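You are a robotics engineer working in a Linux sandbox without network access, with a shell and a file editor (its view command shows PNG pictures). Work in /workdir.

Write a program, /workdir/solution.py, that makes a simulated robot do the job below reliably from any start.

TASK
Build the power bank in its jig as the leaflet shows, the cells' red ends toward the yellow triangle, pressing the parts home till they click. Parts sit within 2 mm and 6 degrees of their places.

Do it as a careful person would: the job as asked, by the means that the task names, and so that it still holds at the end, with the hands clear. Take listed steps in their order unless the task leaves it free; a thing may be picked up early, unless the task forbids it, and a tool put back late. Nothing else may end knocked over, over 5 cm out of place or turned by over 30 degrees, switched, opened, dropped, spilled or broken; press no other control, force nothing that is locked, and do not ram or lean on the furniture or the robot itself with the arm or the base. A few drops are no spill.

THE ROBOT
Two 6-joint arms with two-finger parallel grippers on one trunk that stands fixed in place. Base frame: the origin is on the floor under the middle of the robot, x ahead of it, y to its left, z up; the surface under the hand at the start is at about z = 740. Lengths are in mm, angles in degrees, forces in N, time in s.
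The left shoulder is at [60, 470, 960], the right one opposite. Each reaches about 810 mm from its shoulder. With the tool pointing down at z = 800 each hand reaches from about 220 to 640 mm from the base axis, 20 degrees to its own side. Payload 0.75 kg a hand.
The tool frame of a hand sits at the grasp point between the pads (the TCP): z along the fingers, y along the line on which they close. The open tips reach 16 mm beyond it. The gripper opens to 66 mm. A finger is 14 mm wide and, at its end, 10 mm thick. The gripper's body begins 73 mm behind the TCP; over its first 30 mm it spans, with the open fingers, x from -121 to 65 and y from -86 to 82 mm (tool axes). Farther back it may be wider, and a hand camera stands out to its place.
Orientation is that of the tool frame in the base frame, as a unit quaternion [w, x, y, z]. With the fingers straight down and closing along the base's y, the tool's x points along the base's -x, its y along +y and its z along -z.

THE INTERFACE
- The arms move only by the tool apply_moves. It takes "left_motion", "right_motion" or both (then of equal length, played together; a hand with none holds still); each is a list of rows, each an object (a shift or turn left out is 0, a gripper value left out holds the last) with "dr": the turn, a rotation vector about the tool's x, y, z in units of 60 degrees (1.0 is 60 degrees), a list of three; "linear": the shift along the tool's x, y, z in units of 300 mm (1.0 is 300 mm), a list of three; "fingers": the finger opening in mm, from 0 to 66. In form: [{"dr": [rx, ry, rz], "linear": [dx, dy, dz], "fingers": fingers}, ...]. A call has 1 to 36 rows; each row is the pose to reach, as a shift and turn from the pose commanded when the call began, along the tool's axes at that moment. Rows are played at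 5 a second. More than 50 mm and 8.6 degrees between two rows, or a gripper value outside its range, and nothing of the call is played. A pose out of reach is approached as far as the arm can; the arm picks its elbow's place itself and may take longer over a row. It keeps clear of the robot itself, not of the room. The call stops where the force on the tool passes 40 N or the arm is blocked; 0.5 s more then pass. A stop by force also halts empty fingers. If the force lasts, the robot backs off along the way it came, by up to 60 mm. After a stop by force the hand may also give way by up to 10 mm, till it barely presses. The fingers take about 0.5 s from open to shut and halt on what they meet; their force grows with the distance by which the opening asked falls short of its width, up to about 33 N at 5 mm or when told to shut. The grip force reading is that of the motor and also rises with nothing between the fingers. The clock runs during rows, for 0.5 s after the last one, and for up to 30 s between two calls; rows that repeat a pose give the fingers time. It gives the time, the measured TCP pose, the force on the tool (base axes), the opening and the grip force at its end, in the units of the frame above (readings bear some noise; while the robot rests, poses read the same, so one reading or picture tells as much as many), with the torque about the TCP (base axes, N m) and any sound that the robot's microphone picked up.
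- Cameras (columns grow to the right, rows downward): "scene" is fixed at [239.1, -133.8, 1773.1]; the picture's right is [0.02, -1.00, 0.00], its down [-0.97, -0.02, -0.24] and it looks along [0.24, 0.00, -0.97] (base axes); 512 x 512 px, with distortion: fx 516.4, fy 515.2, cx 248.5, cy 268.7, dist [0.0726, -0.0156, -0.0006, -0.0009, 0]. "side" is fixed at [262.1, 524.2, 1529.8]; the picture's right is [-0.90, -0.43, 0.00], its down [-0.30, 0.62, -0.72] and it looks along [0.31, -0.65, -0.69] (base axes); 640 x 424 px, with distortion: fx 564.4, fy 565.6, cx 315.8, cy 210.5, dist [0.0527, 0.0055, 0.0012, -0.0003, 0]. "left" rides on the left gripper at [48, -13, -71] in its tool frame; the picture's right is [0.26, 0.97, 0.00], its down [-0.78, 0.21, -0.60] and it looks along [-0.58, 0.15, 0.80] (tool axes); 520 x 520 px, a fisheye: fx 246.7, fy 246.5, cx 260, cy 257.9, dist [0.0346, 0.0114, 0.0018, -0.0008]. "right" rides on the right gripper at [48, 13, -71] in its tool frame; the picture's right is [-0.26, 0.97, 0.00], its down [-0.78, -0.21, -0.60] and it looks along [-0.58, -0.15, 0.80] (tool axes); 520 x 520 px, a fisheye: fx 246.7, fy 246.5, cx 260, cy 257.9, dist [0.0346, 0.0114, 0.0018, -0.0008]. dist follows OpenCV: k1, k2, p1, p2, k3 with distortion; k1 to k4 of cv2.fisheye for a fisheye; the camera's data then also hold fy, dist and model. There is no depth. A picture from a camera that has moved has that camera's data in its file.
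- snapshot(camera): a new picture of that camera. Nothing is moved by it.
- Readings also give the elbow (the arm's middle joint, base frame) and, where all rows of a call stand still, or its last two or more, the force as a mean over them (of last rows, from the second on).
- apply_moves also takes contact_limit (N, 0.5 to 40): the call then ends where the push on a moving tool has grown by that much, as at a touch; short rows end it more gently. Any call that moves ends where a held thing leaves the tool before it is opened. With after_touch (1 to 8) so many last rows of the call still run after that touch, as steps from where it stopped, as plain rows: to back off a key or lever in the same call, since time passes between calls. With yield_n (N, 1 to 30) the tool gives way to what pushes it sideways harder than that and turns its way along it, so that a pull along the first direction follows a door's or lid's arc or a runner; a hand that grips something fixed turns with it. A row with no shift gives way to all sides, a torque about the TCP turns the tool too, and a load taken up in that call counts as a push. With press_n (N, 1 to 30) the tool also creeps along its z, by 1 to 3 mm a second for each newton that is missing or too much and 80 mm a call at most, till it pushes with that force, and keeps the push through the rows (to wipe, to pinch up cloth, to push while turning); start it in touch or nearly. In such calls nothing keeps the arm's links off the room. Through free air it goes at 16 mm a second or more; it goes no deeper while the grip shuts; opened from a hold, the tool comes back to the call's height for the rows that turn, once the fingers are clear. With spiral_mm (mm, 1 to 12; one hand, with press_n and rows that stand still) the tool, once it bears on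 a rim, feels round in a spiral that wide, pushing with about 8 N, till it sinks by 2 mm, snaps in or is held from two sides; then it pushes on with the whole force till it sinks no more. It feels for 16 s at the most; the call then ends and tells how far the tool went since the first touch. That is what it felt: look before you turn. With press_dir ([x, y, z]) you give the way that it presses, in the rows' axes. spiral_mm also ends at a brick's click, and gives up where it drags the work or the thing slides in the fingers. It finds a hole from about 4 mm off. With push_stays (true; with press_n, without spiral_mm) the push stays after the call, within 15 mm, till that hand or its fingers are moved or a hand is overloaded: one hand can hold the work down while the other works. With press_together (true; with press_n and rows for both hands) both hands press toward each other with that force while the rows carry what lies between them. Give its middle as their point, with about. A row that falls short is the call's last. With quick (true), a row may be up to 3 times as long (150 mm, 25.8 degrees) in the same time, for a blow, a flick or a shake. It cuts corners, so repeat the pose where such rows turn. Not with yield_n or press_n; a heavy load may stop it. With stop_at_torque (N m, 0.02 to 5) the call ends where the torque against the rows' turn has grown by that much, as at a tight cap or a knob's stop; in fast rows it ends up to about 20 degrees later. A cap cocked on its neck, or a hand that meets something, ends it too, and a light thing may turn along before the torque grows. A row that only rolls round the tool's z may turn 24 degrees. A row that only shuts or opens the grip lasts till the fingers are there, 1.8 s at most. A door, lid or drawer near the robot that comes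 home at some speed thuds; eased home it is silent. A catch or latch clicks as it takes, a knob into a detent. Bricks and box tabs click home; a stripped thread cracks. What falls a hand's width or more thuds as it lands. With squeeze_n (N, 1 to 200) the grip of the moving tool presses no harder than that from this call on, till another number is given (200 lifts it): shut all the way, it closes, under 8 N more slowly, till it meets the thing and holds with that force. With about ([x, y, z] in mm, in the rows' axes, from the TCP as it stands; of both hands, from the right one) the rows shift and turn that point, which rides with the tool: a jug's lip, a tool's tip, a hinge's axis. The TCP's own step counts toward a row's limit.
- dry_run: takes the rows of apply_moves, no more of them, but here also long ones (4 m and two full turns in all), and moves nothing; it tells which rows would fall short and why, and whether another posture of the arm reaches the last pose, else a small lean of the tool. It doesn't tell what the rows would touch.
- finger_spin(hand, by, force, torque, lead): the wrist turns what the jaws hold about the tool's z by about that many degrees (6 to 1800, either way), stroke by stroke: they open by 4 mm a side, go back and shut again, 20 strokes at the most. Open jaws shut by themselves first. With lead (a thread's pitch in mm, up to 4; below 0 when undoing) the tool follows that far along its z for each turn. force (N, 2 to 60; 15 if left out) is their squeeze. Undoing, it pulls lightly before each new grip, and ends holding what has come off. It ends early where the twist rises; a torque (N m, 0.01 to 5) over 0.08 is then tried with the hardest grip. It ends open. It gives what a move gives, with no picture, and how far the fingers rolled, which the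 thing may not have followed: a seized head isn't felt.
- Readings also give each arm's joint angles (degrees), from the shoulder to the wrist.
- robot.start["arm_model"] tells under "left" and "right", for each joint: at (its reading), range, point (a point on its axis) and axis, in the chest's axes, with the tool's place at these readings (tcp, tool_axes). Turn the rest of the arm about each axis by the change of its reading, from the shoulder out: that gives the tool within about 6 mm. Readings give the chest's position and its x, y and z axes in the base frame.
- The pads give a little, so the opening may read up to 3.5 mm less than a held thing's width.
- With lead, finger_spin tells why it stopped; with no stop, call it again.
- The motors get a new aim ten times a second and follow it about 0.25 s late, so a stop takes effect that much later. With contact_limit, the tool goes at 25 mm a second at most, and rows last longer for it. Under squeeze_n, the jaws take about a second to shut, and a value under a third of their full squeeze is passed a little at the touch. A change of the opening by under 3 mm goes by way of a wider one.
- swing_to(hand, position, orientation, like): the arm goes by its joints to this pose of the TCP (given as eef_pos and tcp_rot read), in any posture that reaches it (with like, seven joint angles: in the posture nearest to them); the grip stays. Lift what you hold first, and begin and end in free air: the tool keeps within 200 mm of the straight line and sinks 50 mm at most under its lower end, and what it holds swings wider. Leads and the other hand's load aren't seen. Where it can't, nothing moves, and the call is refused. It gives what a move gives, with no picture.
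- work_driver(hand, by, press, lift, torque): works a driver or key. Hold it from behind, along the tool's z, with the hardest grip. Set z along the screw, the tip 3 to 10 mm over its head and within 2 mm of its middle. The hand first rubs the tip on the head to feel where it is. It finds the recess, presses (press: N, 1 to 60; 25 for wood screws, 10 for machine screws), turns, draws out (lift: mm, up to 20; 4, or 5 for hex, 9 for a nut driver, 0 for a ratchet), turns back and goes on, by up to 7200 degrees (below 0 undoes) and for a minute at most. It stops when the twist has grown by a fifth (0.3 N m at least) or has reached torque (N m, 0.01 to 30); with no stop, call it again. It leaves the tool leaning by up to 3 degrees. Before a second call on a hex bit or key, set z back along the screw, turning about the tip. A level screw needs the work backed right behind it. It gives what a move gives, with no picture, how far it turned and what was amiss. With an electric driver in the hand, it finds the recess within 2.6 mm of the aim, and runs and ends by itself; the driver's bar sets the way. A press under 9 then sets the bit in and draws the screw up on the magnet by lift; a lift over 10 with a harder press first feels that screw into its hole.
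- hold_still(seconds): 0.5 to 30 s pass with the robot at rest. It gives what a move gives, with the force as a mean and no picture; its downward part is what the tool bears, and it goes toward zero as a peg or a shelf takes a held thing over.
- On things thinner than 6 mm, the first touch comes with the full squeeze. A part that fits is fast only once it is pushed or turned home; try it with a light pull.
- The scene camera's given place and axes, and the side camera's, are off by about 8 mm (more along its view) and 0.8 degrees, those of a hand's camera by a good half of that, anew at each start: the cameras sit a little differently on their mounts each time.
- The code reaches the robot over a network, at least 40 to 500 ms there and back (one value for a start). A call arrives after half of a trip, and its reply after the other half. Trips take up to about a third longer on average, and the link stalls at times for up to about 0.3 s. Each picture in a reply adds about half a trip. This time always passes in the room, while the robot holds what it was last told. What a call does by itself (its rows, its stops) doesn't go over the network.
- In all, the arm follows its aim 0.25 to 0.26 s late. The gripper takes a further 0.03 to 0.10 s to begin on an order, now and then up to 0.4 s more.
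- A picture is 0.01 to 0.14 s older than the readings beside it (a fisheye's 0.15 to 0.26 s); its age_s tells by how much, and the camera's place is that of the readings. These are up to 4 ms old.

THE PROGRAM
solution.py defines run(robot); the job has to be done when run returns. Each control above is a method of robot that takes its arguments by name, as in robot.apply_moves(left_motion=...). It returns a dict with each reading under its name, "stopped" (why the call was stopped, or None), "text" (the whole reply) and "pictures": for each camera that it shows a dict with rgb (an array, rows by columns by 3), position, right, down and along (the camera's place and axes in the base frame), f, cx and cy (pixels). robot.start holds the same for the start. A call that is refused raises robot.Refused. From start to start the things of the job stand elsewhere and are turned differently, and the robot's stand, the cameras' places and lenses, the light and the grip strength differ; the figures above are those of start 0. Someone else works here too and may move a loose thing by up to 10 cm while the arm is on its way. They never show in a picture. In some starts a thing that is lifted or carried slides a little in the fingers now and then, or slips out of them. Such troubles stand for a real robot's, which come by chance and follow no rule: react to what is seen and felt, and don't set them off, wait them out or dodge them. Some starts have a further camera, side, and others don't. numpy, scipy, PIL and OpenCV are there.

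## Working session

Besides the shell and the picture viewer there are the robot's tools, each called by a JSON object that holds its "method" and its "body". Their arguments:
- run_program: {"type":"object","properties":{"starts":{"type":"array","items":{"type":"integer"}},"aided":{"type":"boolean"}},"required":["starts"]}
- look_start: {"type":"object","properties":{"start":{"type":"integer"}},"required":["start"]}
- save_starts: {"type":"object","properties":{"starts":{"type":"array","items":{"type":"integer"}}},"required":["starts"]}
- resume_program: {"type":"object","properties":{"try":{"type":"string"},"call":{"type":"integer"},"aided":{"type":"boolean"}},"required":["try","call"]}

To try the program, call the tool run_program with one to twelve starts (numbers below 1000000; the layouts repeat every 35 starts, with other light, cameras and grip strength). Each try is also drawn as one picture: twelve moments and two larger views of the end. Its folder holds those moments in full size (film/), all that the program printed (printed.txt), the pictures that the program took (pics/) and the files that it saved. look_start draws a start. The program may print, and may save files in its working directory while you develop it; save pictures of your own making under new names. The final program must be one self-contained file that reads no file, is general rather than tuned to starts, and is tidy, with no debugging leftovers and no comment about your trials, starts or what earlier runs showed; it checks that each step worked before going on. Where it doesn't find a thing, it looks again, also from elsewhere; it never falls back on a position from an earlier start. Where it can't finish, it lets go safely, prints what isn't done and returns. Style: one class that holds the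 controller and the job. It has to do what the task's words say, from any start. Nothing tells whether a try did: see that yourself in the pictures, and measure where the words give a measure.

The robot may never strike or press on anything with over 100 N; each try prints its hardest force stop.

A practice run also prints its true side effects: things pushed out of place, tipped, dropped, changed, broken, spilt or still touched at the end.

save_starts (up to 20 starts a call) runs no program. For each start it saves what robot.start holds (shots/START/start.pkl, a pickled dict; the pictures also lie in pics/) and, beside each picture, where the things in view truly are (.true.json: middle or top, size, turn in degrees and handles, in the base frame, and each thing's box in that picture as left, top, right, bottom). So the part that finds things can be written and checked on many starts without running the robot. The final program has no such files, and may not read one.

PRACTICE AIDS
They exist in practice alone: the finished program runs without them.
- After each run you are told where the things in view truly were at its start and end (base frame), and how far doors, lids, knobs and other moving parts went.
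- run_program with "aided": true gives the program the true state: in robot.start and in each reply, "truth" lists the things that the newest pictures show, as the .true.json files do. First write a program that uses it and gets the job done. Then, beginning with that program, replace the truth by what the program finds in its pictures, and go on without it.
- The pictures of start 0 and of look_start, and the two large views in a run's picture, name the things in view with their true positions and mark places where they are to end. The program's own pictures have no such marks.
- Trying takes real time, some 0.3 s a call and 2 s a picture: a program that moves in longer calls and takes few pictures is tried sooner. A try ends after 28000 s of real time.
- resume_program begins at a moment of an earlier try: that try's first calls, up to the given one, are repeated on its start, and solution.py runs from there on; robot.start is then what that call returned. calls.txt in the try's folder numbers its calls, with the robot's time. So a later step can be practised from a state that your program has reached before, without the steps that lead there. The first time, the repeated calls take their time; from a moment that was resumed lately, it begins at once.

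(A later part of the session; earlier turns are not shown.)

```bash
cd /workdir && cat src/k_job.py
```

```text
    # ---------------------------------------------------------------- handling

    def refit(self, part, views, sigma, search=0.0):
        """Corrects a part's pose by pictures; tells how well it matches them."""
        found = fit(views, [body(part.model, part.pose)], self.scenery(part), shift(*part.pose[:3, 3]), sigma, search,
                    (8, 5, 3, 2) if search else (5, 3, 2))
        if found.score > POOR_MATCH:
            part.pose = found.motion @ part.pose
        return found.score

    def track(self, part, views, sigma, search=0.0):
        """Makes sure that a loose part lies about where it is thought to."""
        part.last_seen = part.pose
        for view in views:
            self.aim_view(view)
        score = self.refit(part, views, sigma, search)
        if score < SURE_MATCH:
            found = self.locate(part, views, part.pose)
            better = max(score + 0.1 + 0.07 * self.step.mishaps, POOR_MATCH)
            if found.score > better and not same_room(part.model, found.pose, part.pose):
                part.pose, score = found.pose, 0
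        if score < POOR_MATCH:
            self.lose(part)
            raise Mishap(f"the {part.name} is not where it was")
        if part.model is CELL:
            part.pose = red_end_first(views, part.pose)

    def has_dropped(self, arm):
        return arm.held and arm.gap < arm.held.grip.width - 3.5

    def refit_held(self, arm, view):
        """Corrects the place of a part in the fingers; tells whether it has slid far from its grip."""
        part, tool = arm.held, self.hand(arm)
        if self.has_dropped(arm):
            raise Mishap(f"the {part.name} has slipped out")
        group, others, handle = [body(part.model, part.pose)], self.scenery(part), tool @ shift(*part.grip.touch)
        best = fit([view], group, others, handle, spread(0.7, 0.2, 0.5, 0.4, 1.5, 0.6), 0, (5, 3, 2))
        if best.score < SURE_MATCH:
            starts = np.vstack([np.diag(spread(4, 0, 3, 0, 10, 0))[[0, 2, 4]] * sign for sign in (1, -1, 2, -2)])
            trials = [fit([view], group, others, handle, spread(6, 0.4, 4, 1.5, 15, 3), 0, (7, 4, 3, 2), start) for start in starts]
            other = max(trials, key=lambda trial: (trial.score - 0.3) * trial.count)
            best = other if other.score > best.score + 0.12 else best
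        if best.score > POOR_MATCH:
            part.pose = best.motion @ part.pose
            part.in_hand = inverse(tool) @ part.pose
        slide = untwist(shift(*-part.grip.touch) @ part.in_hand @ part.grip.pose @ shift(*part.grip.touch))
        slid = np.linalg.norm(slide[:3]) > 3 or np.linalg.norm(slide[3:]) > 7 * DEG
        if slid:
            part.grip = Record(**dict(vars(part.grip), pose=inverse(part.in_hand)))
        return slid

    def seat_of(self, part):
        """Where a part belongs."""
        shell = self.parts[0]
        if part is shell or not shell.done:
            return self.jig.pose @ shift(z=BED) @ part.seat
        return shell.pose @ inverse(shell.seat) @ part.seat

    def refit_assembly(self, view, point):
        """Corrects the pose of the jig, as seen near a point, and that of what is built so far in it."""
        built = [part for part in self.parts if part.done]
        for things, sigma in (([self.jig] + built, spread(1, 1, 1, 0.3, 0.3, 0.3)), (built, spread(0.2, 0.2, 0.01, 0.01, 0.01, 0.1))):
            if things:
                found = fit([view], [body(thing.model, thing.pose) for thing in things], self.scenery(*things), shift(*point),
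                            sigma, 0, (4, 3, 2), rigid=things is not built)
                for thing in things:
                    thing.pose = found.motion @ thing.pose if found.score > POOR_MATCH else thing.pose

    def ground_error(self, arm, tool):
        """Feels with the open fingers how much higher than expected the ground is under a tool pose, if there is room."""
        relief = relief_of(self.scenery())
        depths = finger_overlap(relief, tool, arm.gap)
        landed, errors = shift(z=depths[0]) @ tool, [np.inf]
        if depths[0] < -16 or np.ptp(depths) > 0.3 or hand_overlap(relief, landed) > 0 or not self.reaches(arm, shift(z=-9) @ landed):
            return 0.0
        for depth in (-1, 1.5, 4, 6.5, 9):
            self.move(arm, shift(z=-depth) @ landed, stride=1.5, free=False)
            errors.append(-finger_overlap(relief, self.hand(arm), arm.gap)[0])
            if errors[-1] + depth > 2.5 and errors[-2] - errors[-1] < 0.8:
                return errors[-1] + 0.2 if errors[-1] < 6 else 0.0
        return 0.0

    def close_on(self, part, hold):
        """Brings the fingers around a part and shuts them; does nothing more if the part has moved."""
        arm, grip = hold.arm, hold.grip
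        twin, planned, views = inverse(part.pose) @ hold.pose, part.pose, []
        self.take_turn(arm)
        for height, gap, sigma, search in ((40, max(hold.gap, 50), spread(4, 4, 0.5, 2, 2, 5), 6),
                                           (14, hold.gap, spread(1.5, 1.5, 0.4, 1, 1, 2), 0)):
            self.travel(arm, shift(z=height) @ part.pose @ twin @ grip.pose, gap)
            views.append(self.look(arm))
            part.pose = self.grounded(part, part.pose)
            self.track(part, views, keeping_level(part.pose, sigma), search)
            twin = min(part.kind.twins @ twin, key=lambda turned: np.abs((part.pose @ turned - hold.pose)[:3, :3]).sum())
            if max(apart(part.kind, part.pose, planned)) > 7 or not self.reaches(arm, shift(z=14) @ part.pose @ twin @ grip.pose):
                return False
        if lies_level(part.pose) and TIP - grip.touch[2] < 3:
            error = self.ground_error(arm, part.pose @ twin @ grip.pose)
            if abs(error) > 0.3:
                part.pose = self.grounded(part, part.pose, error)
                self.refit(part, views, spread(2, 2, 0.2, 0.2, 0.2, 1), 3)
        part.pose = part.pose @ twin
        self.step.tried.append((arm, part.pose @ grip.pose))
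        miss = self.settle(arm, part.pose @ grip.pose, grip.touch, 0.7)
        if np.linalg.norm(miss) > 3 or miss[2] > max(TIP - grip.touch[2], 1.5):
            self.lose(part)
            raise Mishap(f"the fingers do not get around the {part.name}")
        self.set_gap(arm, 0, squeeze_n=part.kind.squeeze)
        return True

    def pick(self, part, hold):
        """Takes a part and lifts it; tells whether it is held as planned."""
        arm, grip = hold.arm, hold.grip
        if not self.close_on(part, hold):
            return False
        if abs(arm.gap - grip.width + 0.8) > 2.5:
            self.set_gap(arm, hold.gap)
            self.lose(part)
            raise Mishap(f"the fingers missed the {part.name}")
        contact = shift(*grip.touch)
        slip = untwist(inverse(self.hand(arm) @ contact) @ part.pose @ grip.pose @ contact) * (1, 0, 1, 0, 1, 0)
        arm.held, part.grip = part, grip
        part.in_hand = contact @ twist(slip) @ inverse(grip.pose @ contact)
        self.move(arm, shift(z=25) @ self.hand(arm), stride=6)
        return not self.refit_held(arm, self.look(arm))

    def release(self, arm, gap):
        """Opens the fingers a little, draws them up and opens them wide."""
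        if arm.held:
            arm.held.pose, arm.held = self.hand(arm) @ arm.held.in_hand, None
        self.set_gap(arm, gap)
        self.move(arm, shift(z=28) @ self.hand(arm), stride=5)
        self.set_gap(arm, 60)

    def set_down(self, part, hold):
        arm, tilted = hold.arm, abs(part.pose[2, 2] - hold.place[2, 2]) > 0.5
        self.travel(arm, shift(z=14) @ hold.pose @ inverse(part.in_hand))
        if self.refit_held(arm, self.look(arm)):
            return
        goal = hold.pose @ inverse(part.in_hand)
        self.move(arm, shift(z=5) @ goal, stride=2)
        self.move(arm, shift(z=-1.2) @ goal, stride=1, free=False)
        if self.miss(arm, goal, hold.grip.touch)[2] > 1:
            self.move(arm, shift(z=-3) @ goal, stride=1, free=False)
        if self.miss(arm, goal, hold.grip.touch)[2] > 5:
            self.step.tried.append((arm, goal))
            raise Mishap(f"the {part.name} cannot be set down")
        self.release(arm, hold.gap)
        part.pose = shift(*(part.pose - hold.pose)[:2, 3]) @ hold.place
        if tilted:
            self.lose(part)
        else:
            self.track(part, [self.look(arm)], spread(3, 3, 0.5, 0.2, 0.2, 5), 5)

    def work_in(self, arm, goal, low):
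        """Takes a held part past the rim of its seat and down to a height; tells whether it went.

        goal gives the tool's pose for a height. The upper shell is wiggled only as a last resort,
        since that levers the panels out; it is enough if one of its ends goes down.
        """
        part = arm.held
        cover, height = part.model is UPPER_SHELL, part.kind.rim
        foot = apply(part.in_hand, (0, 0, part.model.low[2]))
        self.move(arm, goal(height + 11), stride=3)
        path = self.line(arm, arm.joints, self.solve(arm, goal(height + 2.5)), 1.2)
        path += self.line(arm, path[-1], self.solve(arm, goal(height - (4.5 if cover else 2))), 0.8)
        self.glide(arm, path, free=False, holds=1)
        for attempt in range(1 if cover else 4):
            if not cover or self.step.mishaps > 2 and self.miss(arm, goal(height), foot)[2] > -2.2:
                self.wiggle(arm, goal(height - 2), foot, 2 * part.model.high[:2].max(), 2 * attempt + self.step.mishaps)
            if not self.clicked and self.miss(arm, goal(height), foot)[2] < -2.2:
                self.move(arm, goal(low + (0.5 if cover else -0.8)), stride=0.8, free=False)
            height = self.miss(arm, goal(0), foot)[2]
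            if self.clicked or height < low + 2:
                break
        return height < (part.kind.rim - 2.2 if cover else low + 3.5)

    def turn_over(self, part):
        """Takes a part that does not click to be the other way round, if that cannot be seen."""
        alike = part.kind.alike
        if alike is not None:
            part.pose = part.last_seen = part.pose @ alike
            part.doubtful = True
        if alike is not None and self.holder(part):
            part.in_hand, part.grip = part.in_hand @ alike, in_stances([alike], [part.grip])[0]

    def insert(self, part, hold):
        """Puts a held part into its seat. One that may be the wrong way round is pushed home before it is let go."""
        arm, sort, touch = hold.arm, part.kind, hold.grip.touch
        twin, low = inverse(self.seat_of(part)) @ hold.pose, max(hold.rise, sort.rest)
        foot = apply(self.seat_of(part), skin(part.model.corners, 2))
        entry = sort.rim or max(overlap(relief_of(self.scenery(part))[1:2], foot)[0] + 1.5, low, sort.rest + 2.5)

        def goal(height):
            return shift(z=height) @ self.seat_of(part) @ twin @ inverse(part.in_hand)

        for height in (entry + 15, entry + (7 if sort.rim else 3)):
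            self.travel(arm, goal(height))
            view = self.look(arm)
            if self.refit_held(arm, view):
                return
            self.refit_assembly(view, self.seat_of(part)[:3, 3])
        self.step.tried.append((arm, goal(0)))
        if sort.rim:
            blocked = not self.work_in(arm, goal, low)
        else:
            self.settle(arm, goal(entry), touch, 0.45)
            if not self.clicked:
                self.move(arm, goal(low - 0.8), stride=0.8, free=False)
            blocked = self.miss(arm, goal(low), touch)[2] > 3.5
        on_trial = not blocked and part.doubtful and sort.alike is not None and hold.rise < 2.5 and self.step.refusals < 4
        if on_trial:
            self.bear_down(arm, goal(0), touch, min(sort.force, 16))
        if (blocked or on_trial or self.loose > 0 and part.model is UPPER_SHELL) and not self.clicked:
            self.move(arm, goal(entry + 10), stride=1.5)
            self.step.refusals += on_trial
            if on_trial and self.step.refusals % 2 == 0:
                self.turn_over(part)
            raise Mishap(f"the {part.name} does not go in")
        self.release(arm, hold.gap)
        if not self.clicked:
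            view = self.look(arm)
            self.refit_assembly(view, self.seat_of(part)[:3, 3])
            part.pose = shift(z=sort.rest) @ self.seat_of(part)
            self.track(part, [view], spread(1, 1, 1.5, 1, 1, 2))

    def roll_free(self, part):
        """Rolls a cell under the fingertips, away from what it lies against or nearer; tells whether there was a way."""
        relief, options = self.relief_around(part), []
        level = shift(*part.pose[:3, 3]) @ turn(z=heading(part.pose))
        for side in (1, -1):
            ways = [way for x, yaw in product((0, 10, -10, 20, -20), range(0, 180, 30))
                    for way in grips(0, yaw, (x, -5 * side, 9), 0, corner=1, pitches=(0, 20, 30, 40, 46, 51))]
            rolled = level @ shift(y=10 * side)
            if overlap(relief[:1], apply(rolled, skin(box(-30, 30, -4, 4, -8, 0), 2)))[0] < 1:
                touch = self.fingertip(ways, level, relief)
                effort = min(self.easiest_hold(part, rolled, relief).cost, 60 + np.linalg.norm(rolled[:2, 3] - MIDDLE) / 10)
                options.append((touch.cost + effort, touch, side))
        cost, touch, side = min(options, key=lambda option: option[0], default=(np.inf, None, None))
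        if cost > 160:
            return False
        self.take_turn(touch.arm)
        self.travel(touch.arm, shift(z=25) @ touch.pose, 50)
        self.track(part, [self.look(touch.arm)], spread(4, 4, 0.5, 0.2, 0.2, 4), 6)
        touch.pose = shift(*(part.pose - level)[:3, 3]) @ touch.pose
        self.lose(part)
        self.reach_down(touch, -2.5)
        self.move(touch.arm, shift(*(20 * side * level[:3, 1] - 2.5 * UP)) @ touch.pose, stride=1.5, free=False)
        self.release(touch.arm, 0)
        return True

    def turn_free(self, part):
        """Turns a part by shutting the fingers askew on it, and draws it in if it lies far out."""
        hold = self.turning_hold(part)
        if self.close_on(part, hold):
            away = part.pose[:2, 3] - hold.arm.shoulder[:2]
            draw = shift(*(-25 * unit(away)), 2)
            ground = overlap(relief_of(self.scenery(part))[2:3], apply(draw @ part.pose, skin(part.model.corners, 3)))
            if np.linalg.norm(away) > 660 and ground[0] < 0:
                self.move(hold.arm, draw @ self.hand(hold.arm), stride=2, free=False)
                part.pose = draw @ part.pose
            self.release(hold.arm, hold.gap)
            self.lose(part)

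    def carry(self, part):
        """Makes the next move with a part: to its seat, to a better spot, or only so that it can be taken."""
        holds = self.plan(part)
        if not holds and self.holder(part):
            self.put_aside(self.holder(part))
        elif not holds:
            if part.model is not CELL or not self.roll_free(part):
                self.turn_free(part)
        elif self.holder(part) or self.pick(part, holds[0]):
            (self.insert if holds[1].seating else self.set_down)(part, holds[1])

    def put_aside(self, arm):
        """Lowers a held part onto free ground, turned as it is, and lets it go."""
        part = arm.held
        relief = relief_of(self.scenery(part))
        for spot in sorted(self.free_spots(part, relief, FLAT[:1]), key=lambda spot: spot[:3, 0] @ part.pose[:3, 0] < 0.95):
            pose = standing(part.model, shift(*(spot - part.pose)[:2, 3]) @ part.pose, height_at(relief[0], spot[:3, 3]))
            tool = pose @ inverse(part.in_hand)
            tool = shift(z=max(finger_overlap(relief, tool, arm.gap)[1], hand_overlap(relief, tool), 0)) @ tool
            if self.reaches(arm, tool):
                self.travel(arm, shift(z=10) @ tool)
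                self.move(arm, tool, stride=2, free=False)
                break
        self.release(arm, min(arm.gap + 8, 66))
        self.lose(part)

    def reach_down(self, touch, height):
        """Brings shut fingers straight down to a height over the pose of a touch."""
        self.take_turn(touch.arm)
        self.travel(touch.arm, shift(z=height + 15) @ touch.pose, 0)
        self.settle(touch.arm, shift(z=height + 5) @ touch.pose, touch.touch, 0.8)
        self.move(touch.arm, shift(z=height) @ touch.pose, stride=1, free=False)

    def press(self, part):
        """Presses on a part that lies in its seat till it clicks; tells how high above the seat it is left.

        A delicate part is met by the fingers' edge, on a line near the middle of the charge board.
        The upper shell is pressed at the end that stands up, if one does.
        """
        sort, seat, slope = part.kind, self.seat_of(part), part.pose[2, 0]
        point = np.add(sort.press, (55 * np.sign(slope) * (part.model is UPPER_SHELL and abs(slope) > 0.025), 0, 0))
        ways = [way for yaw in (0, 45, 90, 135) for way in grips(0, yaw, point, 0, 20 * sort.delicate, 1)]
        ways += grips(0, 90, point, 0, 0, 1, (8, 16, 24, 32)) * sort.delicate
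        touch = self.fingertip(ways, seat, self.relief_around(part))
        if np.isinf(touch.cost):
            raise Mishap(f"the {part.name} cannot be pressed")
        arm, height = touch.arm, np.clip(apply(part.pose - seat, point)[2], sort.rest, 12)
        self.step.tried.append((arm, touch.pose))
        if not part.done:
            self.lose(part)
        self.reach_down(touch, height - 1)
        if height < sort.rest + 3:
            self.bear_down(arm, touch.pose, touch.touch, sort.force)
        height = self.miss(arm, touch.pose, touch.touch)[2]
        if not self.clicked and height > sort.rest + 1.5:
            self.wiggle(arm, shift(z=height - 1) @ touch.pose, touch.touch, 60, self.step.presses)
            stuck = self.miss(arm, touch.pose, touch.touch)[2] > height - 1.5
            self.bear_down(arm, touch.pose, touch.touch, sort.force / (2 if stuck and sort.rim else 1))
            height = self.miss(arm, touch.pose, touch.touch)[2]
        self.move(arm, shift(z=28) @ touch.pose, stride=5)
        return height

    def press_home(self, part):
        """Presses a part; one that has sunk a long way is home even if no click was heard."""
        self.step.presses += 1
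        if -3 < self.press(part) < part.kind.rest - 5 and not self.clicked:
            self.clicks, self.step.clicked = self.clicks + 1, True

    def lift_a_little(self, part):
        """Lifts a part by a few mm in its seat and lets it go again."""
        hold = self.easiest_hold(part, part.pose, self.relief_around(part))
        if np.isinf(hold.cost):
            raise Mishap(f"the {part.name} cannot be taken in its seat")
        arm, touch, grip = hold.arm, hold.grip.touch, inverse(part.pose) @ hold.pose @ hold.grip.pose
        self.take_turn(arm)
        self.travel(arm, shift(z=14) @ part.pose @ grip, hold.gap)
        self.refit_assembly(self.look(arm), part.pose[:3, 3])
        self.settle(arm, part.pose @ grip, touch, 0.5)
        self.set_gap(arm, 0, squeeze_n=10)
        tool = self.hand(arm)
        for height in (2.5, 4, 5.5, 7):
            if self.miss(arm, tool, touch)[2] < 2.5:
                self.move(arm, shift(z=height) @ tool, stride=0.8, free=False)
        self.release(arm, hold.gap)

    def mend(self):
        """Makes the parts that have popped out click in again; under the upper shell, only that can be pressed."""
        step, built = self.step, {part.name: part for part in self.parts if part.done}
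        for lifted, pressed in [(None, "upper shell")] if "upper shell" in built else REMEDIES * 2:
            if self.loose > 0 and pressed in built and (lifted is None or lifted in built):
                self.step = new_step()
                try:
                    if lifted:
                        self.lift_a_little(built[lifted])
                    if not self.clicked:
                        self.press(built[pressed])
                except Mishap:
                    self.recover()
        self.step = step
        self.given_up += max(self.loose, 0)
```

```bash
cd /workdir && cat src/l_run.py lib/trace.py sol_trace.py lib/rp.py lib/xp.py build.sh lg
```

```text
    # ----------------------------------------------------------------- the job

    def recover(self):
        """Draws the hands up after a mishap, without what they have lost or what has clicked home."""
        for arm in self.arms:
            if self.has_dropped(arm) or arm.held and self.clicked:
                arm.held.pose = self.hand(arm) @ arm.held.in_hand
                self.lose(arm.held)
                arm.held.doubtful, arm.held = arm.held.model is BUTTON, None
                with suppress(Mishap):
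                    self.set_gap(arm, min(arm.gap + 5, 66))
            if not arm.parked:
                with suppress(Mishap):
                    self.play(arm, [joint_angles(arm.shoulder, self.above(arm, arm.command))])
                self.synchronise(arm)

    def lies_in_seat(self, part):
        aside, above = apart(part.kind, part.pose, self.seat_of(part))
        return not self.holder(part) and (aside < 4 and above < 14 if part.kind.press else aside < 2 and above < 2)

    def make_way(self, part):
        """Gets the part of this step out of the way of those that have popped out, and then mends them."""
        if self.holder(part):
            self.put_aside(self.holder(part))
        elif part.model is UPPER_SHELL and self.lies_in_seat(part):
            holds = self.plan(part)
            if not holds:
                raise Mishap(f"the {part.name} cannot be taken off")
            self.pick(part, holds[0])
        else:
            self.mend()

    def advance(self, part):
        """Does the next thing that a part needs; tells whether it is built in."""
        if part.pose is None:
            self.find(part)
        if self.loose > 0 and self.parts[6].done:
            self.make_way(part)
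        elif not self.lies_in_seat(part):
            self.step.presses = 0
            self.carry(part)
        elif not part.kind.press:
            return True
        elif self.step.presses < 3:
            self.press_home(part)
        else:
            self.turn_over(part)
            self.carry(part)
            self.step.presses = 0
        return False

    def build_in(self, part):
        """Brings a part to its seat and presses it home, whatever happens on the way."""
        self.step, checked, trouble = new_step(), 0, "it does not go home"
        self.choose_among_equals(part)
        for _ in range(30):
            try:
                if self.step.mishaps >= checked + 2 and not self.holder(part):
                    checked = self.step.mishaps
                    self.take_stock()
                if self.advance(part):
                    part.pose = self.bedded(part)
                    return
            except Mishap as mishap:
                self.step.mishaps, trouble = self.step.mishaps + 1, mishap
                self.recover()
            if self.clicked and not self.holder(part):
                part.pose = self.seat_of(part)
                return
        raise Mishap(f"the {part.name} is not built in: {trouble}")

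    def bedded(self, shell):
        """The pose of the lower shell, taken to lie flat in the jig."""
        seat = self.seat_of(shell)
        return seat @ twist(untwist(inverse(seat) @ shell.pose) * (1, 1, 0, 0, 0, 1))

    def finish(self):
        """Lets go of whatever is held and takes the hands away."""
        self.recover()
        for arm in self.arms:
            with suppress(Mishap):
                if arm.held:
                    self.put_aside(arm)
            with suppress(Mishap):
                self.park(arm)

    def run(self):
        try:
            self.prepare()
            self.take_stock()
            for part in self.parts:
                self.build_in(part)
                part.done = True
                if self.parts[6].done:
                    self.mend()
        except (Mishap, self.robot.Refused) as mishap:
            print(f"Stopped: {mishap}.")
        self.finish()
        missing = [part.name for part in self.parts if not part.done]
        missing += ["a part that has popped out of its catch"] * self.given_up
        print("Not built in: " + ", ".join(missing) + "." if missing else "The power bank is built.")


def run(robot):
    PowerBankBuilder(robot).run()
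# traced builder for development runs: everything goes to log.txt
from lib.dev import *
import lib.dev as D, traceback, resource
from plantest import desc
LOG=open('log.txt','w',buffering=1)
_fit=D.fit
def spy_fit(views,group,others,handle,sigma,*a,**k):
    f=_fit(views,group,others,handle,sigma,*a,**k);f.views,f.group,f.others=views,group,others;D.LAST=f;return f
D.fit=spy_fit
class Quiet(Spy):
    clock=0;cap=2900
    def __getattr__(s,k):
        f=getattr(s.r,k)
        def g(**kw):
            if s.clock>s.cap:raise TimeoutError('cap')
            r=f(**kw);s.n+=1;s.last=r;s.clock=r.get('clock',s.clock)
            if r.get('truth') is not None:s.truth=r['truth']
            if r.get('stopped') or r.get('heard'):print('      [%d] %s %s'%(s.n,r.get('stopped') or '',r.get('heard') or ''),file=LOG)
            return r
        return g
def pose_txt(p):return 'None' if p is None else '(%.1f %.1f %.1f h%.1f up%.2f)'%(*p[:3,3],heading(p),p[2,2])
class Traced(PowerBankBuilder):
    shots=0;keep=True
    def log(s,*a):print('%4d %5.0f'%(s.robot.n,s.robot.clock),*a,file=LOG)
    def picture(s,views,part,pose,tag):
        Traced.shots+=1
        try:
            ims=[draw(v,[body(part.model,pose)],s.scenery(part),n=300) for v in views[-2:]]
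            cv2.imwrite('f%03d_%s.jpg'%(Traced.shots,tag),np.hstack(ims))
        except Exception as e:s.log('draw',e)
        return '#%d'%Traced.shots
    def true(s,part):
        T=[t for t in (true_things(s.robot) or []) if t['name']==TRUE_NAME.get(part.name,part.name)] if s.robot.truth else []
        p=part.pose if part.pose is not None else part.last_seen
        if not T:return ''
        t=min(T,key=lambda t:np.linalg.norm(t['centre']-p[:3,3])) if p is not None else T[0]
        return 'TRUE(%g %g %g h%g t%g)'%(*t['centre'],(t['yaw']+270)%360-180,t['tilt'])
    def snapshot(s,arm):
        v=super().snapshot(arm)
        if s.keep:p=s.robot.last['pictures'][arm.name];s.save('snap%04d'%s.robot.n,dict(arm=arm.name,pic=dict(p,rgb=cv2.imencode('.png',p['rgb'])[1])))
        return v
    def save(s,tag,extra=None):
        ix=lambda p:None if p is None else [i for i,q in enumerate(s.parts) if q is p][0]
        pickle.dump(dict(extra=extra,n=s.robot.n,shots=Traced.shots,state=s.state,cov=s.covariance,jig=s.jig.pose,tray=s.tray.pose,obstacles=s.obstacles,first=s.first_tones if tag.startswith("step") else {},step=dict(vars(s.step),tried=[(a.name,p) for a,p in s.step.tried]),
          arms=[dict(vars(a),held=ix(a.held)) for a in s.arms],parts=[{k:v for k,v in vars(p).items() if k not in('kind','model')} for p in s.parts]),open('ck_%s.pkl'%tag,'wb'))
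    def load(s,path):
        d=pickle.load(open(path,'rb'));s.robot.n=d['n'];Traced.shots=d['shots'];s.state,s.covariance=d['state'],d['cov'];s.jig.pose,s.tray.pose=d['jig'],d['tray']
        s.obstacles,s.calibrated,s.first_tones=d['obstacles'],True,d.get('first',{});vars(s.step).update(d.get('step',{}));s.step.tried=[(getattr(s,a),p) for a,p in s.step.tried]
        for o in s.obstacles:o.model.points=np.vstack(o.model.solids)
        s.parts=[Record(**p,kind=KINDS[p['name']],model=KINDS[p['name']].model) for p in d['parts']]
        for a,v in zip(s.arms,d['arms']):vars(a).update(v);a.held=None if v['held'] is None else s.parts[v['held']]
        return d['extra']
    def overview(s,camera='scene'):
        v=super().overview(camera);s.log('overview',camera)
        if s.keep:s.save('over%04d'%s.robot.n,s.robot.last['pictures'][camera])
        return v
    def calibrate(s,arm,*a):r=super().calibrate(arm,*a);s.log('calibrate',arm.name,r,s.state[arm.slots]);return r
    def map_obstacles(s,v):super().map_obstacles(v);s.log('obstacles',pose_txt(s.jig.pose),pose_txt(s.tray.pose),*['%s-%s'%(o.model.low[:2].round(),o.model.high[:2].round()) for o in s.obstacles])
    def locate(s,part,views,place):
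        t=time.process_time();r=super().locate(part,views,place);keep=part.pose;part.pose=r.pose
        s.log('  locate',part.name,'at',place[:2,3].round(),'%.2f m%.0f'%(r.score,r.merit),pose_txt(r.pose),s.true(part),s.picture(views,part,r.pose,'loc') if r.pose is not None else '','%.1fs'%(time.process_time()-t));part.pose=keep;return r
    def refit(s,part,views,*a,**k):
        r=super().refit(part,views,*a,**k);f=D.LAST
        s.log('  refit',part.name,'%.2f %d'%(r,f.count),six(twist(f.step)),pose_txt(part.pose),s.true(part),s.picture(views,part,f.motion@f.group[0].pose,'fit'));return r
    def refit_held(s,arm,view):
        part=arm.held;before=part.in_hand;r=super().refit_held(arm,view);f=D.LAST;c=shift(*part.grip.touch)
        s.log('  held','%.2f %d'%(f.score,f.count),'gap %.1f'%arm.gap,six(inverse(c)@part.in_hand@inverse(before)@c),'SLID'*int(r),pose_txt(part.pose),s.true(part),s.picture([view],part,part.pose,'held'));return r
    def refit_assembly(s,view,point):
        a=s.seat_of(s.parts[0]),s.parts[0].pose;super().refit_assembly(view,point);f=D.LAST
        s.log('  asm','%.2f %d'%(f.score,f.count),'jig',six(inverse(a[0])@s.seat_of(s.parts[0])),'shell in jig',six(inverse(s.seat_of(s.parts[0]))@s.parts[0].pose)[[0,1,5]] if s.parts[0].done else '')
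    def settle(s,arm,pose,point,*a,**k):
        n=s.robot.n;r=super().settle(arm,pose,point,*a,**k);s.log('  settle',s.robot.n-n,s.miss(arm,pose,point));return r
    def plan(s,part):
        t=time.process_time();r=super().plan(part);s.log(' plan',part.name,desc(r),'%.1fs'%(time.process_time()-t));return r
    def push(s,arm,pose,point,force):super().push(arm,pose,point,force);s.log('  push',arm.name,force,s.miss(arm,pose,point),arm.force)
    def wiggle(s,arm,pose,point,*a):
        m=s.miss(arm,pose,point);super().wiggle(arm,pose,point,*a);s.log('  wiggle',m,'->',s.miss(arm,pose,point),arm.force)
    def turn_over(s,part):super().turn_over(part);s.log(' turn_over')
    def release(s,arm,gap):
        if arm.held:s.log('  release',pose_txt(s.hand(arm)@arm.held.in_hand),'seat',pose_txt(s.seat_of(arm.held)),'gap %.1f'%arm.gap,arm.force)
        super().release(arm,gap)
    def roll_free(s,part):r=super().roll_free(part);s.log(' roll_free',r);return r
    def turning_hold(s,part):r=super().turning_hold(part);s.log(' turning',r.cost,r.grip.width);return r
    def put_aside(s,arm):s.log(' put_aside');super().put_aside(arm)
    def recover(s):
        e=sys.exc_info()[1];s.log('RECOVER',e);super().recover()
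    def build_in(s,part):
        if part.done:return
        i=[q is part for q in s.parts].index(True);s.save('step%02d'%i);s.log('STEP',i,part.name,'cpu %.0f mem %d'%(time.process_time(),resource.getrusage(0).ru_maxrss/1024))
        super().build_in(part);s.log('DONE',part.name,s.true(part))
def go(robot,cls=Traced,resume=None):
    robot=Quiet(robot);b=cls(robot)
    if resume:
        b.load(resume);b.note(robot.start)
        b.prepare=lambda:[b.synchronise(a) for a in b.arms]
        if 'step' in resume:
            ts=b.take_stock
            def once():b.take_stock=ts
            b.take_stock=once
    try:b.run()
    except Exception:traceback.print_exc(file=LOG);print('CRASH',traceback.format_exc()[-400:])
    b.log('END cpu %.0f'%time.process_time())
import sys; sys.path.insert(0,'/workdir')
from lib.trace import *
def run(robot): go(robot)
# replay of traced runs
from lib.exp import *
import lib.trace as TR
os.remove('log.txt')
def ck(run,s,n,cls=None):
    d='/workdir/runs/%s_start%d/'%(run,s);r=Fake(s)
    class B(cls or PowerBankBuilder):load=TR.Traced.load
    b=B(r);e=b.load(d+'ck_snap%04d.pkl'%n)
    r.pic=dict(e['pic'],rgb=cv2.imdecode(e['pic']['rgb'],1));arm=b.left if e['arm']=='left' else b.right
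    return b,arm,b.snapshot(arm)
def snaps(run,s):return [int(f[-8:-4]) for f in sorted(glob.glob('/workdir/runs/%s_start%d/ck_snap*'%(run,s)))]
# helpers for resumed experiments
from lib.trace import *
import lib.trace as TR
def resumed(robot,path,cls=Traced):
    robot=Quiet(robot);robot.cap=1e9;b=cls(robot);b.keep=False;b.load('/workdir/runs/'+path);b.note(robot.start);return b
def spiral(b,arm,width,force,direction=None):
    tool=arm.command;d=(tool[:3,:3].T@(-UP)).tolist()
    r=b.note(b.robot.apply_moves(**{arm.name+'_motion':[{}]*3},press_n=force,spiral_mm=width,press_dir=d));return r
#!/bin/bash
cd /workdir; cat src/*.py > solution.py
#!/bin/bash
# lg run start from to : compact log
f=$(ls -d /workdir/runs/$1_start$2)/log.txt
awk -v a=${3:-0} -v b=${4:-99999} '{n=$1; gsub(/[\[\]]/,"",n); if (n+0>=a && n+0<=b) print}' $f | grep -v ' asm ' | sed -E 's/ up1.00//g; s/ +/ /g; s/\[ /[/g; s/ \]/]/g; s/; the commanded pose is now the measured one//; s/ t0\)/)/' | cut -c1-190
```

```bash
cd /workdir && cat src/a_head.py src/b_solids.py src/c_models.py src/e_arms.py
```

```text
"""Builds the power bank in its jig.

Every part is described by a few convex solids. Their edges are fitted to the
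pictures of the hand cameras, which gives the place of a part, its seat in the
fingers and the place of the jig. The same fits calibrate the arms. The joints'
friction is compensated in joint space.

Lengths are in mm; poses are 4 x 4 matrices; angles are in radians unless a
function says otherwise.
"""
from contextlib import suppress
from itertools import product
from types import SimpleNamespace as Record

import cv2
import numpy as np
from scipy.optimize import linprog
from scipy.spatial import ConvexHull

cv2.setNumThreads(1)

DEG = np.pi / 180
UP = np.array([0.0, 0.0, 1.0])
TABLE = 740.0


# ---------------------------------------------------------------- rigid poses

def shift(x=0.0, y=0.0, z=0.0):
    pose = np.eye(4)
    pose[:3, 3] = x, y, z
    return pose


def twist(step):
    """The pose that turns by the rotation vector step[3:] and shifts by step[:3]."""
    pose = shift(*step[:3])
    pose[:3, :3] = cv2.Rodrigues(np.array(step[3:], float))[0]
    return pose


def turn(x=0.0, y=0.0, z=0.0):
    """The pose that turns by a rotation vector given in degrees."""
    return twist([0, 0, 0, x * DEG, y * DEG, z * DEG])


def untwist(pose):
    rot = pose[:3, :3]
    axis = np.array([rot[2, 1] - rot[1, 2], rot[0, 2] - rot[2, 0], rot[1, 0] - rot[0, 1]]) / 2
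    sine, cosine = np.linalg.norm(axis), (np.trace(rot) - 1) / 2
    if cosine < -0.99:
        return np.r_[pose[:3, 3], cv2.Rodrigues(rot)[0].ravel()]
    return np.r_[pose[:3, 3], axis * np.arctan2(sine, cosine) / max(sine, 1e-12)]


def inverse(pose):
    result = np.eye(4)
    result[:3, :3] = pose[:3, :3].T
    result[:3, 3] = -pose[:3, :3].T @ pose[:3, 3]
    return result


def apply(pose, points):
    return np.asarray(points, float) @ pose[:3, :3].T + pose[:3, 3]


def unit(vectors):
    return vectors / np.maximum(np.linalg.norm(vectors, axis=-1, keepdims=True), 1e-12)


def heading(pose):
    """The direction of a pose's x axis on the table, in degrees."""
    return np.arctan2(pose[1, 0], pose[0, 0]) / DEG


def spun(pose, yaw):
    """A pose turned about the vertical through its origin by yaw degrees."""
    return shift(*pose[:3, 3]) @ turn(z=yaw) @ shift(*-pose[:3, 3]) @ pose


def spread(*sigmas):
    """Standard deviations of three shifts in mm and three turns in degrees."""
    return np.array(sigmas, float) * [1, 1, 1, DEG, DEG, DEG]


# --------------------------------------------------------------------- solids

def box(x0, x1, y0, y1, z0, z1):
    return np.array(list(product((x0, x1), (y0, y1), (z0, z1))), float)


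def slab(length, width, z0, z1, radius=0.0):
    """A centred block whose upright edges may be rounded."""
    if not radius:
        return box(-length / 2, length / 2, -width / 2, width / 2, z0, z1)
    return np.array([(sx * (length / 2 - radius + radius * np.cos(a)),
                      sy * (width / 2 - radius + radius * np.sin(a)), z)
                     for sx, sy, z in product((1, -1), (1, -1), (z0, z1))
                     for a in np.linspace(0, np.pi / 2, 5)])


def rod(*rings, axis=2, at=(0, 0, 0)):
    """A solid of revolution from rings, each a radius and a place along the axis."""
    angles = np.arange(20) * np.pi / 10
    points = np.array([(1.008 * r * np.cos(a), 1.008 * r * np.sin(a), z)
                       for r, z in rings for a in angles])
    return np.roll(points, axis + 1, axis=1) + at


def mirrored(points, *axes):
    copies = [np.array(points, float)]
    for axis in axes:
        copies += [copy * np.where(np.arange(3) == axis, -1, 1) for copy in copies]
    return copies


def shape(*groups):
    """Faces and edges of convex solids; a group is a colour followed by corner lists."""
    planes, colours, owners, edges, solids = [], [], [], [], []
    for colour, *members in groups:
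        for corners in members:
            hull = ConvexHull(corners)
            faces = []
            for plane in hull.equations:
                if not any(np.abs(plane - face).max() < 1e-5 for face in faces):
                    faces.append(plane)
            faces = np.array(faces)
            lies_on = np.abs(corners @ faces[:, :3].T + faces[:, 3]) < 1e-5
            shared = lies_on.T.astype(int) @ lies_on
            for i, j in zip(*np.nonzero(np.triu(shared >= 2, 1))):
                ends = corners[lies_on[:, i] & lies_on[:, j]]
                edges.append([ends[0], ends[-1], faces[i, :3], faces[j, :3]])
            planes += list(faces)
            colours += [colour] * len(faces)
            owners += [len(solids)] * len(faces)
            solids.append(corners)
    corners = np.vstack(solids)
    return Record(planes=np.array(planes, np.float32), colours=np.array(colours, float),
                  owners=np.array(owners), starts=np.searchsorted(owners, range(len(solids))),
                  edges=np.array(edges), solids=solids, points=corners, low=corners.min(0), high=corners.max(0),
                  corners=box(*np.c_[corners.min(0), corners.max(0)].ravel()))


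# --------------------------------------------------------------------- models
# A part's origin is its middle; built in, its x axis points to the jig's triangle.

WOOD, BLUE, ORANGE, RUST = (205, 165, 115), (85, 125, 155), (190, 100, 55), (150, 75, 45)
SLATE, GREY, WHITE, BLACK = (72, 78, 88), (92, 93, 95), (215, 210, 198), (42, 41, 42)
YELLOW, GREEN, RED, NAVY = (205, 170, 35), (70, 135, 70), (200, 40, 35), (40, 65, 130)
SILVER, SKY, PAPER = (175, 175, 178), (140, 170, 190), (195, 190, 178)


def part_shape(height, *groups):
    """A shape whose solids are given from its underside up."""
    return shape(*[(colour, *[solid - (0, 0, height / 2) for solid in solids]) for colour, *solids in groups])


def jig_shape():
    end = np.vstack([box(88.4, 94.4, 12.4, 30.4, 12.5, 23.7), box(90.25, 94.4, 12.4, 30.4, 26.5, 26.5)[::2]])
    side = np.vstack([box(76.4, 88.4, 24.4, 30.4, 12.5, 23.7), box(76.4, 88.4, 26.25, 30.4, 26.5, 26.5)[::2]])
    triangle = np.array([(x, y, z) for x, y in ((96, 12), (96, -12), (112.9, 0)) for z in (12.5, 25.4)])
    return shape((SLATE, slab(226.6, 82.8, 0, 12.5)), (GREY, slab(167.6, 31.6, 12.5, 19.4)),
                 (WHITE, *mirrored(end, 0, 1), *mirrored(side, 0, 1)), (YELLOW, triangle))


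def cradles_shape():
    rails = [slab(39, 1.4, 5, 9) + (x, y + side, 0) for x, y, side in product((-8, -106), (-48, -107.5), (-10, 10))]
    rails += [slab(1.4, 20.5, 5, 9) + (x + side, -107, 0) for x, side in product((120.5, 67), (-4.8, 4.8))]
    stands = [slab(length, width, 5, 13) + (x, y, 0) for x, y, length, width in (
        (-52, 108, 150, 30), (-52, 28, 150, 30), (100, 108, 12, 24), (100, 50, 7, 12), (100, -40, 9, 14))]
    return shape((SLATE, *rails, *stands))


def lower_shell_shape():
    ribs = [box(x0, x1, -20.6, 20.6, 2, 11.7)
            for x0, x1 in ((-81.55, -80.4), (-57.95, -56.1), (9.95, 12.36), (78.5, 81.46))]
    signs = [sign + (x, 0, 0) for x in (0, 68.5)
             for mark in (box(-48, -45, 6, 16, 2, 2.05), box(-1, 2, 6, 16, 2, 2.05), box(-4.5, 5.5, 9.5, 12.5, 2, 2.05))
             for sign in mirrored(mark, 1)]
    return part_shape(
        13.4, (RUST, slab(175.8, 45.2, 0, 2), *mirrored(box(-80.4, -57.95, 13, 20.6, 2, 7.7), 1)),
        (ORANGE, *mirrored(box(-87.9, 87.9, 22.6, 23.9, 0, 11.2), 1), *mirrored(box(-80, 80, 20.6, 21.8, 2, 13.4), 1),
         *mirrored(box(86.4, 87.9, 17.5, 22.6, 2, 11.2), 0, 1), *ribs, box(-56.1, 78.5, -1.45, 1.45, 2, 11.1)),
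        (BLACK, *signs))


def upper_shell_shape():
    roof = [box(*extent, 8.8, 10.8) for extent in (
        (-87.9, -75.5, -23.9, 23.9), (-62.8, 87.9, -23.9, 23.9), (-75.5, -62.8, 17.2, 23.9),
        (-75.5, -62.8, -7, -3.5), (-75.5, -62.8, -23.9, -17), (-75.5, -74.3, -17, -7), (-64.1, -62.8, -17, -7))]
    return part_shape(10.8, (ORANGE, *roof, *mirrored(box(-87.9, 87.9, 22.4, 23.9, 0, 8.8), 1),
                             *mirrored(box(86.4, 87.9, 17.4, 22.4, 0, 8.8), 0, 1)))


def panel_shape(colour, *marks):
    return part_shape(18.6, (colour, slab(6, 33.9, 0, 18.6), slab(1.6, 38.7, 0, 18.6)), *marks)


def finger_shapes(side):
    """The wedge of a finger and the bulk behind it, with the tip on the closing plane."""
    wedge = np.vstack([box(-5, 5, 0, 1.5, 16, 16)[::2], box(-22.7, 14.85, 4.9, 23.6, -34, -34)[::2]])
    bulk = [box(-26, 17, 4.9, 27.5, -75, -34), rod((9.5, 5), (9.5, 27.5), axis=1, at=(15.5, 0, -49))]
    return [shape((BLACK, *[solid * (1, side, 1) + (4, 0, 0) for solid in solids])) for solids in ([wedge], bulk)]


FINGERS = {side: finger_shapes(side) for side in (1, -1)}
DESK = shape((WOOD, box(100, 1300, -1500, 1500, TABLE - 40, TABLE)))
MAT = shape((WOOD, slab(120, 120, -10, 0)))
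BACKDROP = shape(((150, 145, 135), box(-3000, 3000, -3000, 3000, 100, 200)))
JIG = jig_shape()
TRAY = shape((BLUE, slab(299.2, 279.2, 0, 5, 8)))
CRADLES = cradles_shape()
LOWER_SHELL = lower_shell_shape()
UPPER_SHELL = upper_shell_shape()
CELL = shape((GREEN, rod((8.75, -32.3), (8.75, 25), axis=0)), (RED, rod((8.75, 25), (8.75, 32.3), axis=0)),
             (WOOD, rod((4.3, 32.3), (4.3, 32.35), axis=0), rod((8.7, -32.35), (8.7, -32.3), axis=0)))
CHARGE_BOARD = part_shape(
    5, (NAVY, slab(22, 40, 0, 1.6)), (SILVER, rod((2.2, 1.6), (2.2, 5), at=(0, -12, 0))),
    (BLACK, *mirrored(box(6.1, 7.15, -4.3, 18, 1.6, 1.9), 0), box(-7.15, 7.15, -4.3, -3.2, 1.6, 1.9),
     box(-7.15, 7.15, 16.9, 18, 1.6, 1.9)))
BUTTON = part_shape(15, (BLACK, rod((4.5, 0), (4.5, 14.2), (3.8, 15))))
INDICATOR = part_shape(9.6, (WHITE, slab(12, 20, 0, 9)), (BLACK, slab(10.2, 18.1, 9, 9.05)),
                       (SKY, *[box(-3.6, 3.6, y - 1.5, y + 1.5, 9.05, 9.1) for y in (-6.3, -2.1, 2.1, 6.3)]))
TORCH_PANEL = panel_shape(WHITE, (YELLOW, *[box(3, 3.1, y - 3, y + 3, 6.3, 12.3) for y in (-10, 0, 10)]))
PORT_PANEL = panel_shape(BLACK, (SILVER, box(-3.1, -3, 0, 14.2, 5.6, 12.6), box(-3.1, -3, -13.4, -3.6, 6.9, 11.3)),
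                         (NAVY, box(-3.15, -3.1, 1.2, 13, 6.8, 11.4)), (BLACK, box(-3.15, -3.1, -12.2, -4.8, 8.1, 10.1)))
WINDOW = part_shape(3, (BLACK, slab(17, 25, 1.8, 3, 2), slab(12, 20, 0, 1.8)))


# ----------------------------------------------------------------------- arms
# Joint angles are in degrees: waist, shoulder, elbow, swivel, pitch and roll.

LINK, CRANK, HAND, TIP = 300.0, 60.0, 200.0, 16.0
REACH = 591.0
JOINT_LOW = np.array([-120, -95, 10, -150, 12, -168])
JOINT_HIGH = np.array([120, 69, 165, 150, 121, 168])
STIFFNESS = np.array([100, 265, 227, 37, 37, 20]) * 1000 * DEG
FRICTION = np.array([0.09, 0.9, 0.3, 0.07, 0.14, 0.12])
DOWN = np.diag([-1.0, 1.0, -1.0, 1.0])


def tool_pose(shoulder, joints):
    waist, lift, elbow, swivel, pitch, roll = joints
    return (shift(*shoulder) @ turn(z=waist) @ turn(y=lift) @ shift(CRANK, 0, LINK) @ turn(y=elbow)
            @ shift(z=LINK) @ turn(z=swivel) @ turn(y=pitch) @ turn(z=roll) @ shift(z=HAND))


def joint_angles(shoulder, poses):
    """The joint angles for a tool pose, or for an array of them."""
    x, y, z = np.moveaxis(poses[..., :3, 3] - HAND * poses[..., :3, 2] - shoulder, -1, 0)
    upper, crank = np.hypot(LINK, CRANK), np.arctan2(CRANK, LINK)
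    bend = np.arccos(np.clip((x * x + y * y + z * z - upper ** 2 - LINK ** 2) / (2 * upper * LINK), -1, 1))
    lift = np.arctan2(np.hypot(x, y), z) - np.arctan2(LINK * np.sin(bend), upper + LINK * np.cos(bend))
    waist = np.arctan2(y, x)
    cosine, sine = np.cos(waist)[..., None], np.sin(waist)[..., None]
    out, aside = cosine * poses[..., 0, :] + sine * poses[..., 1, :], cosine * poses[..., 1, :] - sine * poses[..., 0, :]
    cosine, sine = np.cos(lift + bend)[..., None], np.sin(lift + bend)[..., None]
    across, along = cosine * out - sine * poses[..., 2, :], sine * out + cosine * poses[..., 2, :]
    return np.stack([waist, lift - crank, bend + crank, np.arctan2(aside[..., 2], across[..., 2]),
                     np.arccos(np.clip(along[..., 2], -1, 1)), np.arctan2(along[..., 1], -along[..., 0])], -1) / DEG


def within_reach(joints):
    least_elbow = 2 * np.arccos(REACH / (np.hypot(LINK, CRANK) + LINK)) + np.arctan2(CRANK, LINK)
    return (joints[..., 2] * DEG > least_elbow) & ((joints > JOINT_LOW) & (joints < JOINT_HIGH)).all(-1)


def droop(joints):
    """How far the motors must aim beyond the joints to bear the arm's weight."""
    upper, fore = np.sin(np.cumsum(joints[1:3]) * DEG)
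    return np.array([0, -0.5 - 0.72 * upper - 0.54 * fore, -0.4 * fore, 0, 0, 0])


def joint_errors(calibration, joints):
    """How far the links stand off their motors: a constant, and a sag under their own weight."""
    upper, fore, hand = np.moveaxis(np.sin(np.cumsum(joints[..., [1, 2, 4]], -1) * DEG), -1, 0)
    errors = np.zeros_like(joints) + calibration[:6]
    errors[..., [1, 2, 4]] += calibration[6:9] * np.stack([(upper + fore) / 2 - 0.7, fore - 0.8, hand], -1)
    return errors


def camera_mount(side, calibration):
    """The pose of a hand's camera in the tool frame; side is 1 on the left and -1 on the right."""
    axes = np.array([[0.2558 * side, 0.9667, 0], [-0.776, 0.2049 * side, -0.5965], [-0.5765, 0.1532 * side, 0.8026]])
    place = np.array([48, -13 * side, -71]) + calibration[9:12]
    return camera_pose(dict(right=axes[0], down=axes[1], along=axes[2], position=place)) @ turn(*calibration[12:15])


def read_pose(reply, name):
    w, *axis = unit(np.array(reply[name + "_tcp_rot"], float))
    return twist([*reply[name + "_eef_pos"], *(unit(np.array(axis)) * 2 * np.arctan2(np.linalg.norm(axis), w))])


def quaternion(pose):
    rotation = untwist(pose)[3:]
    angle = np.linalg.norm(rotation)
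    return [float(value) for value in (np.cos(angle / 2), *(unit(rotation) * np.sin(angle / 2)))]


def finger_bodies(tool, gap):
    """The two wedges, followed by the two bulks."""
    return [body(FINGERS[side][piece], tool @ shift(y=side * gap / 2)) for piece in (0, 1) for side in (1, -1)]
```

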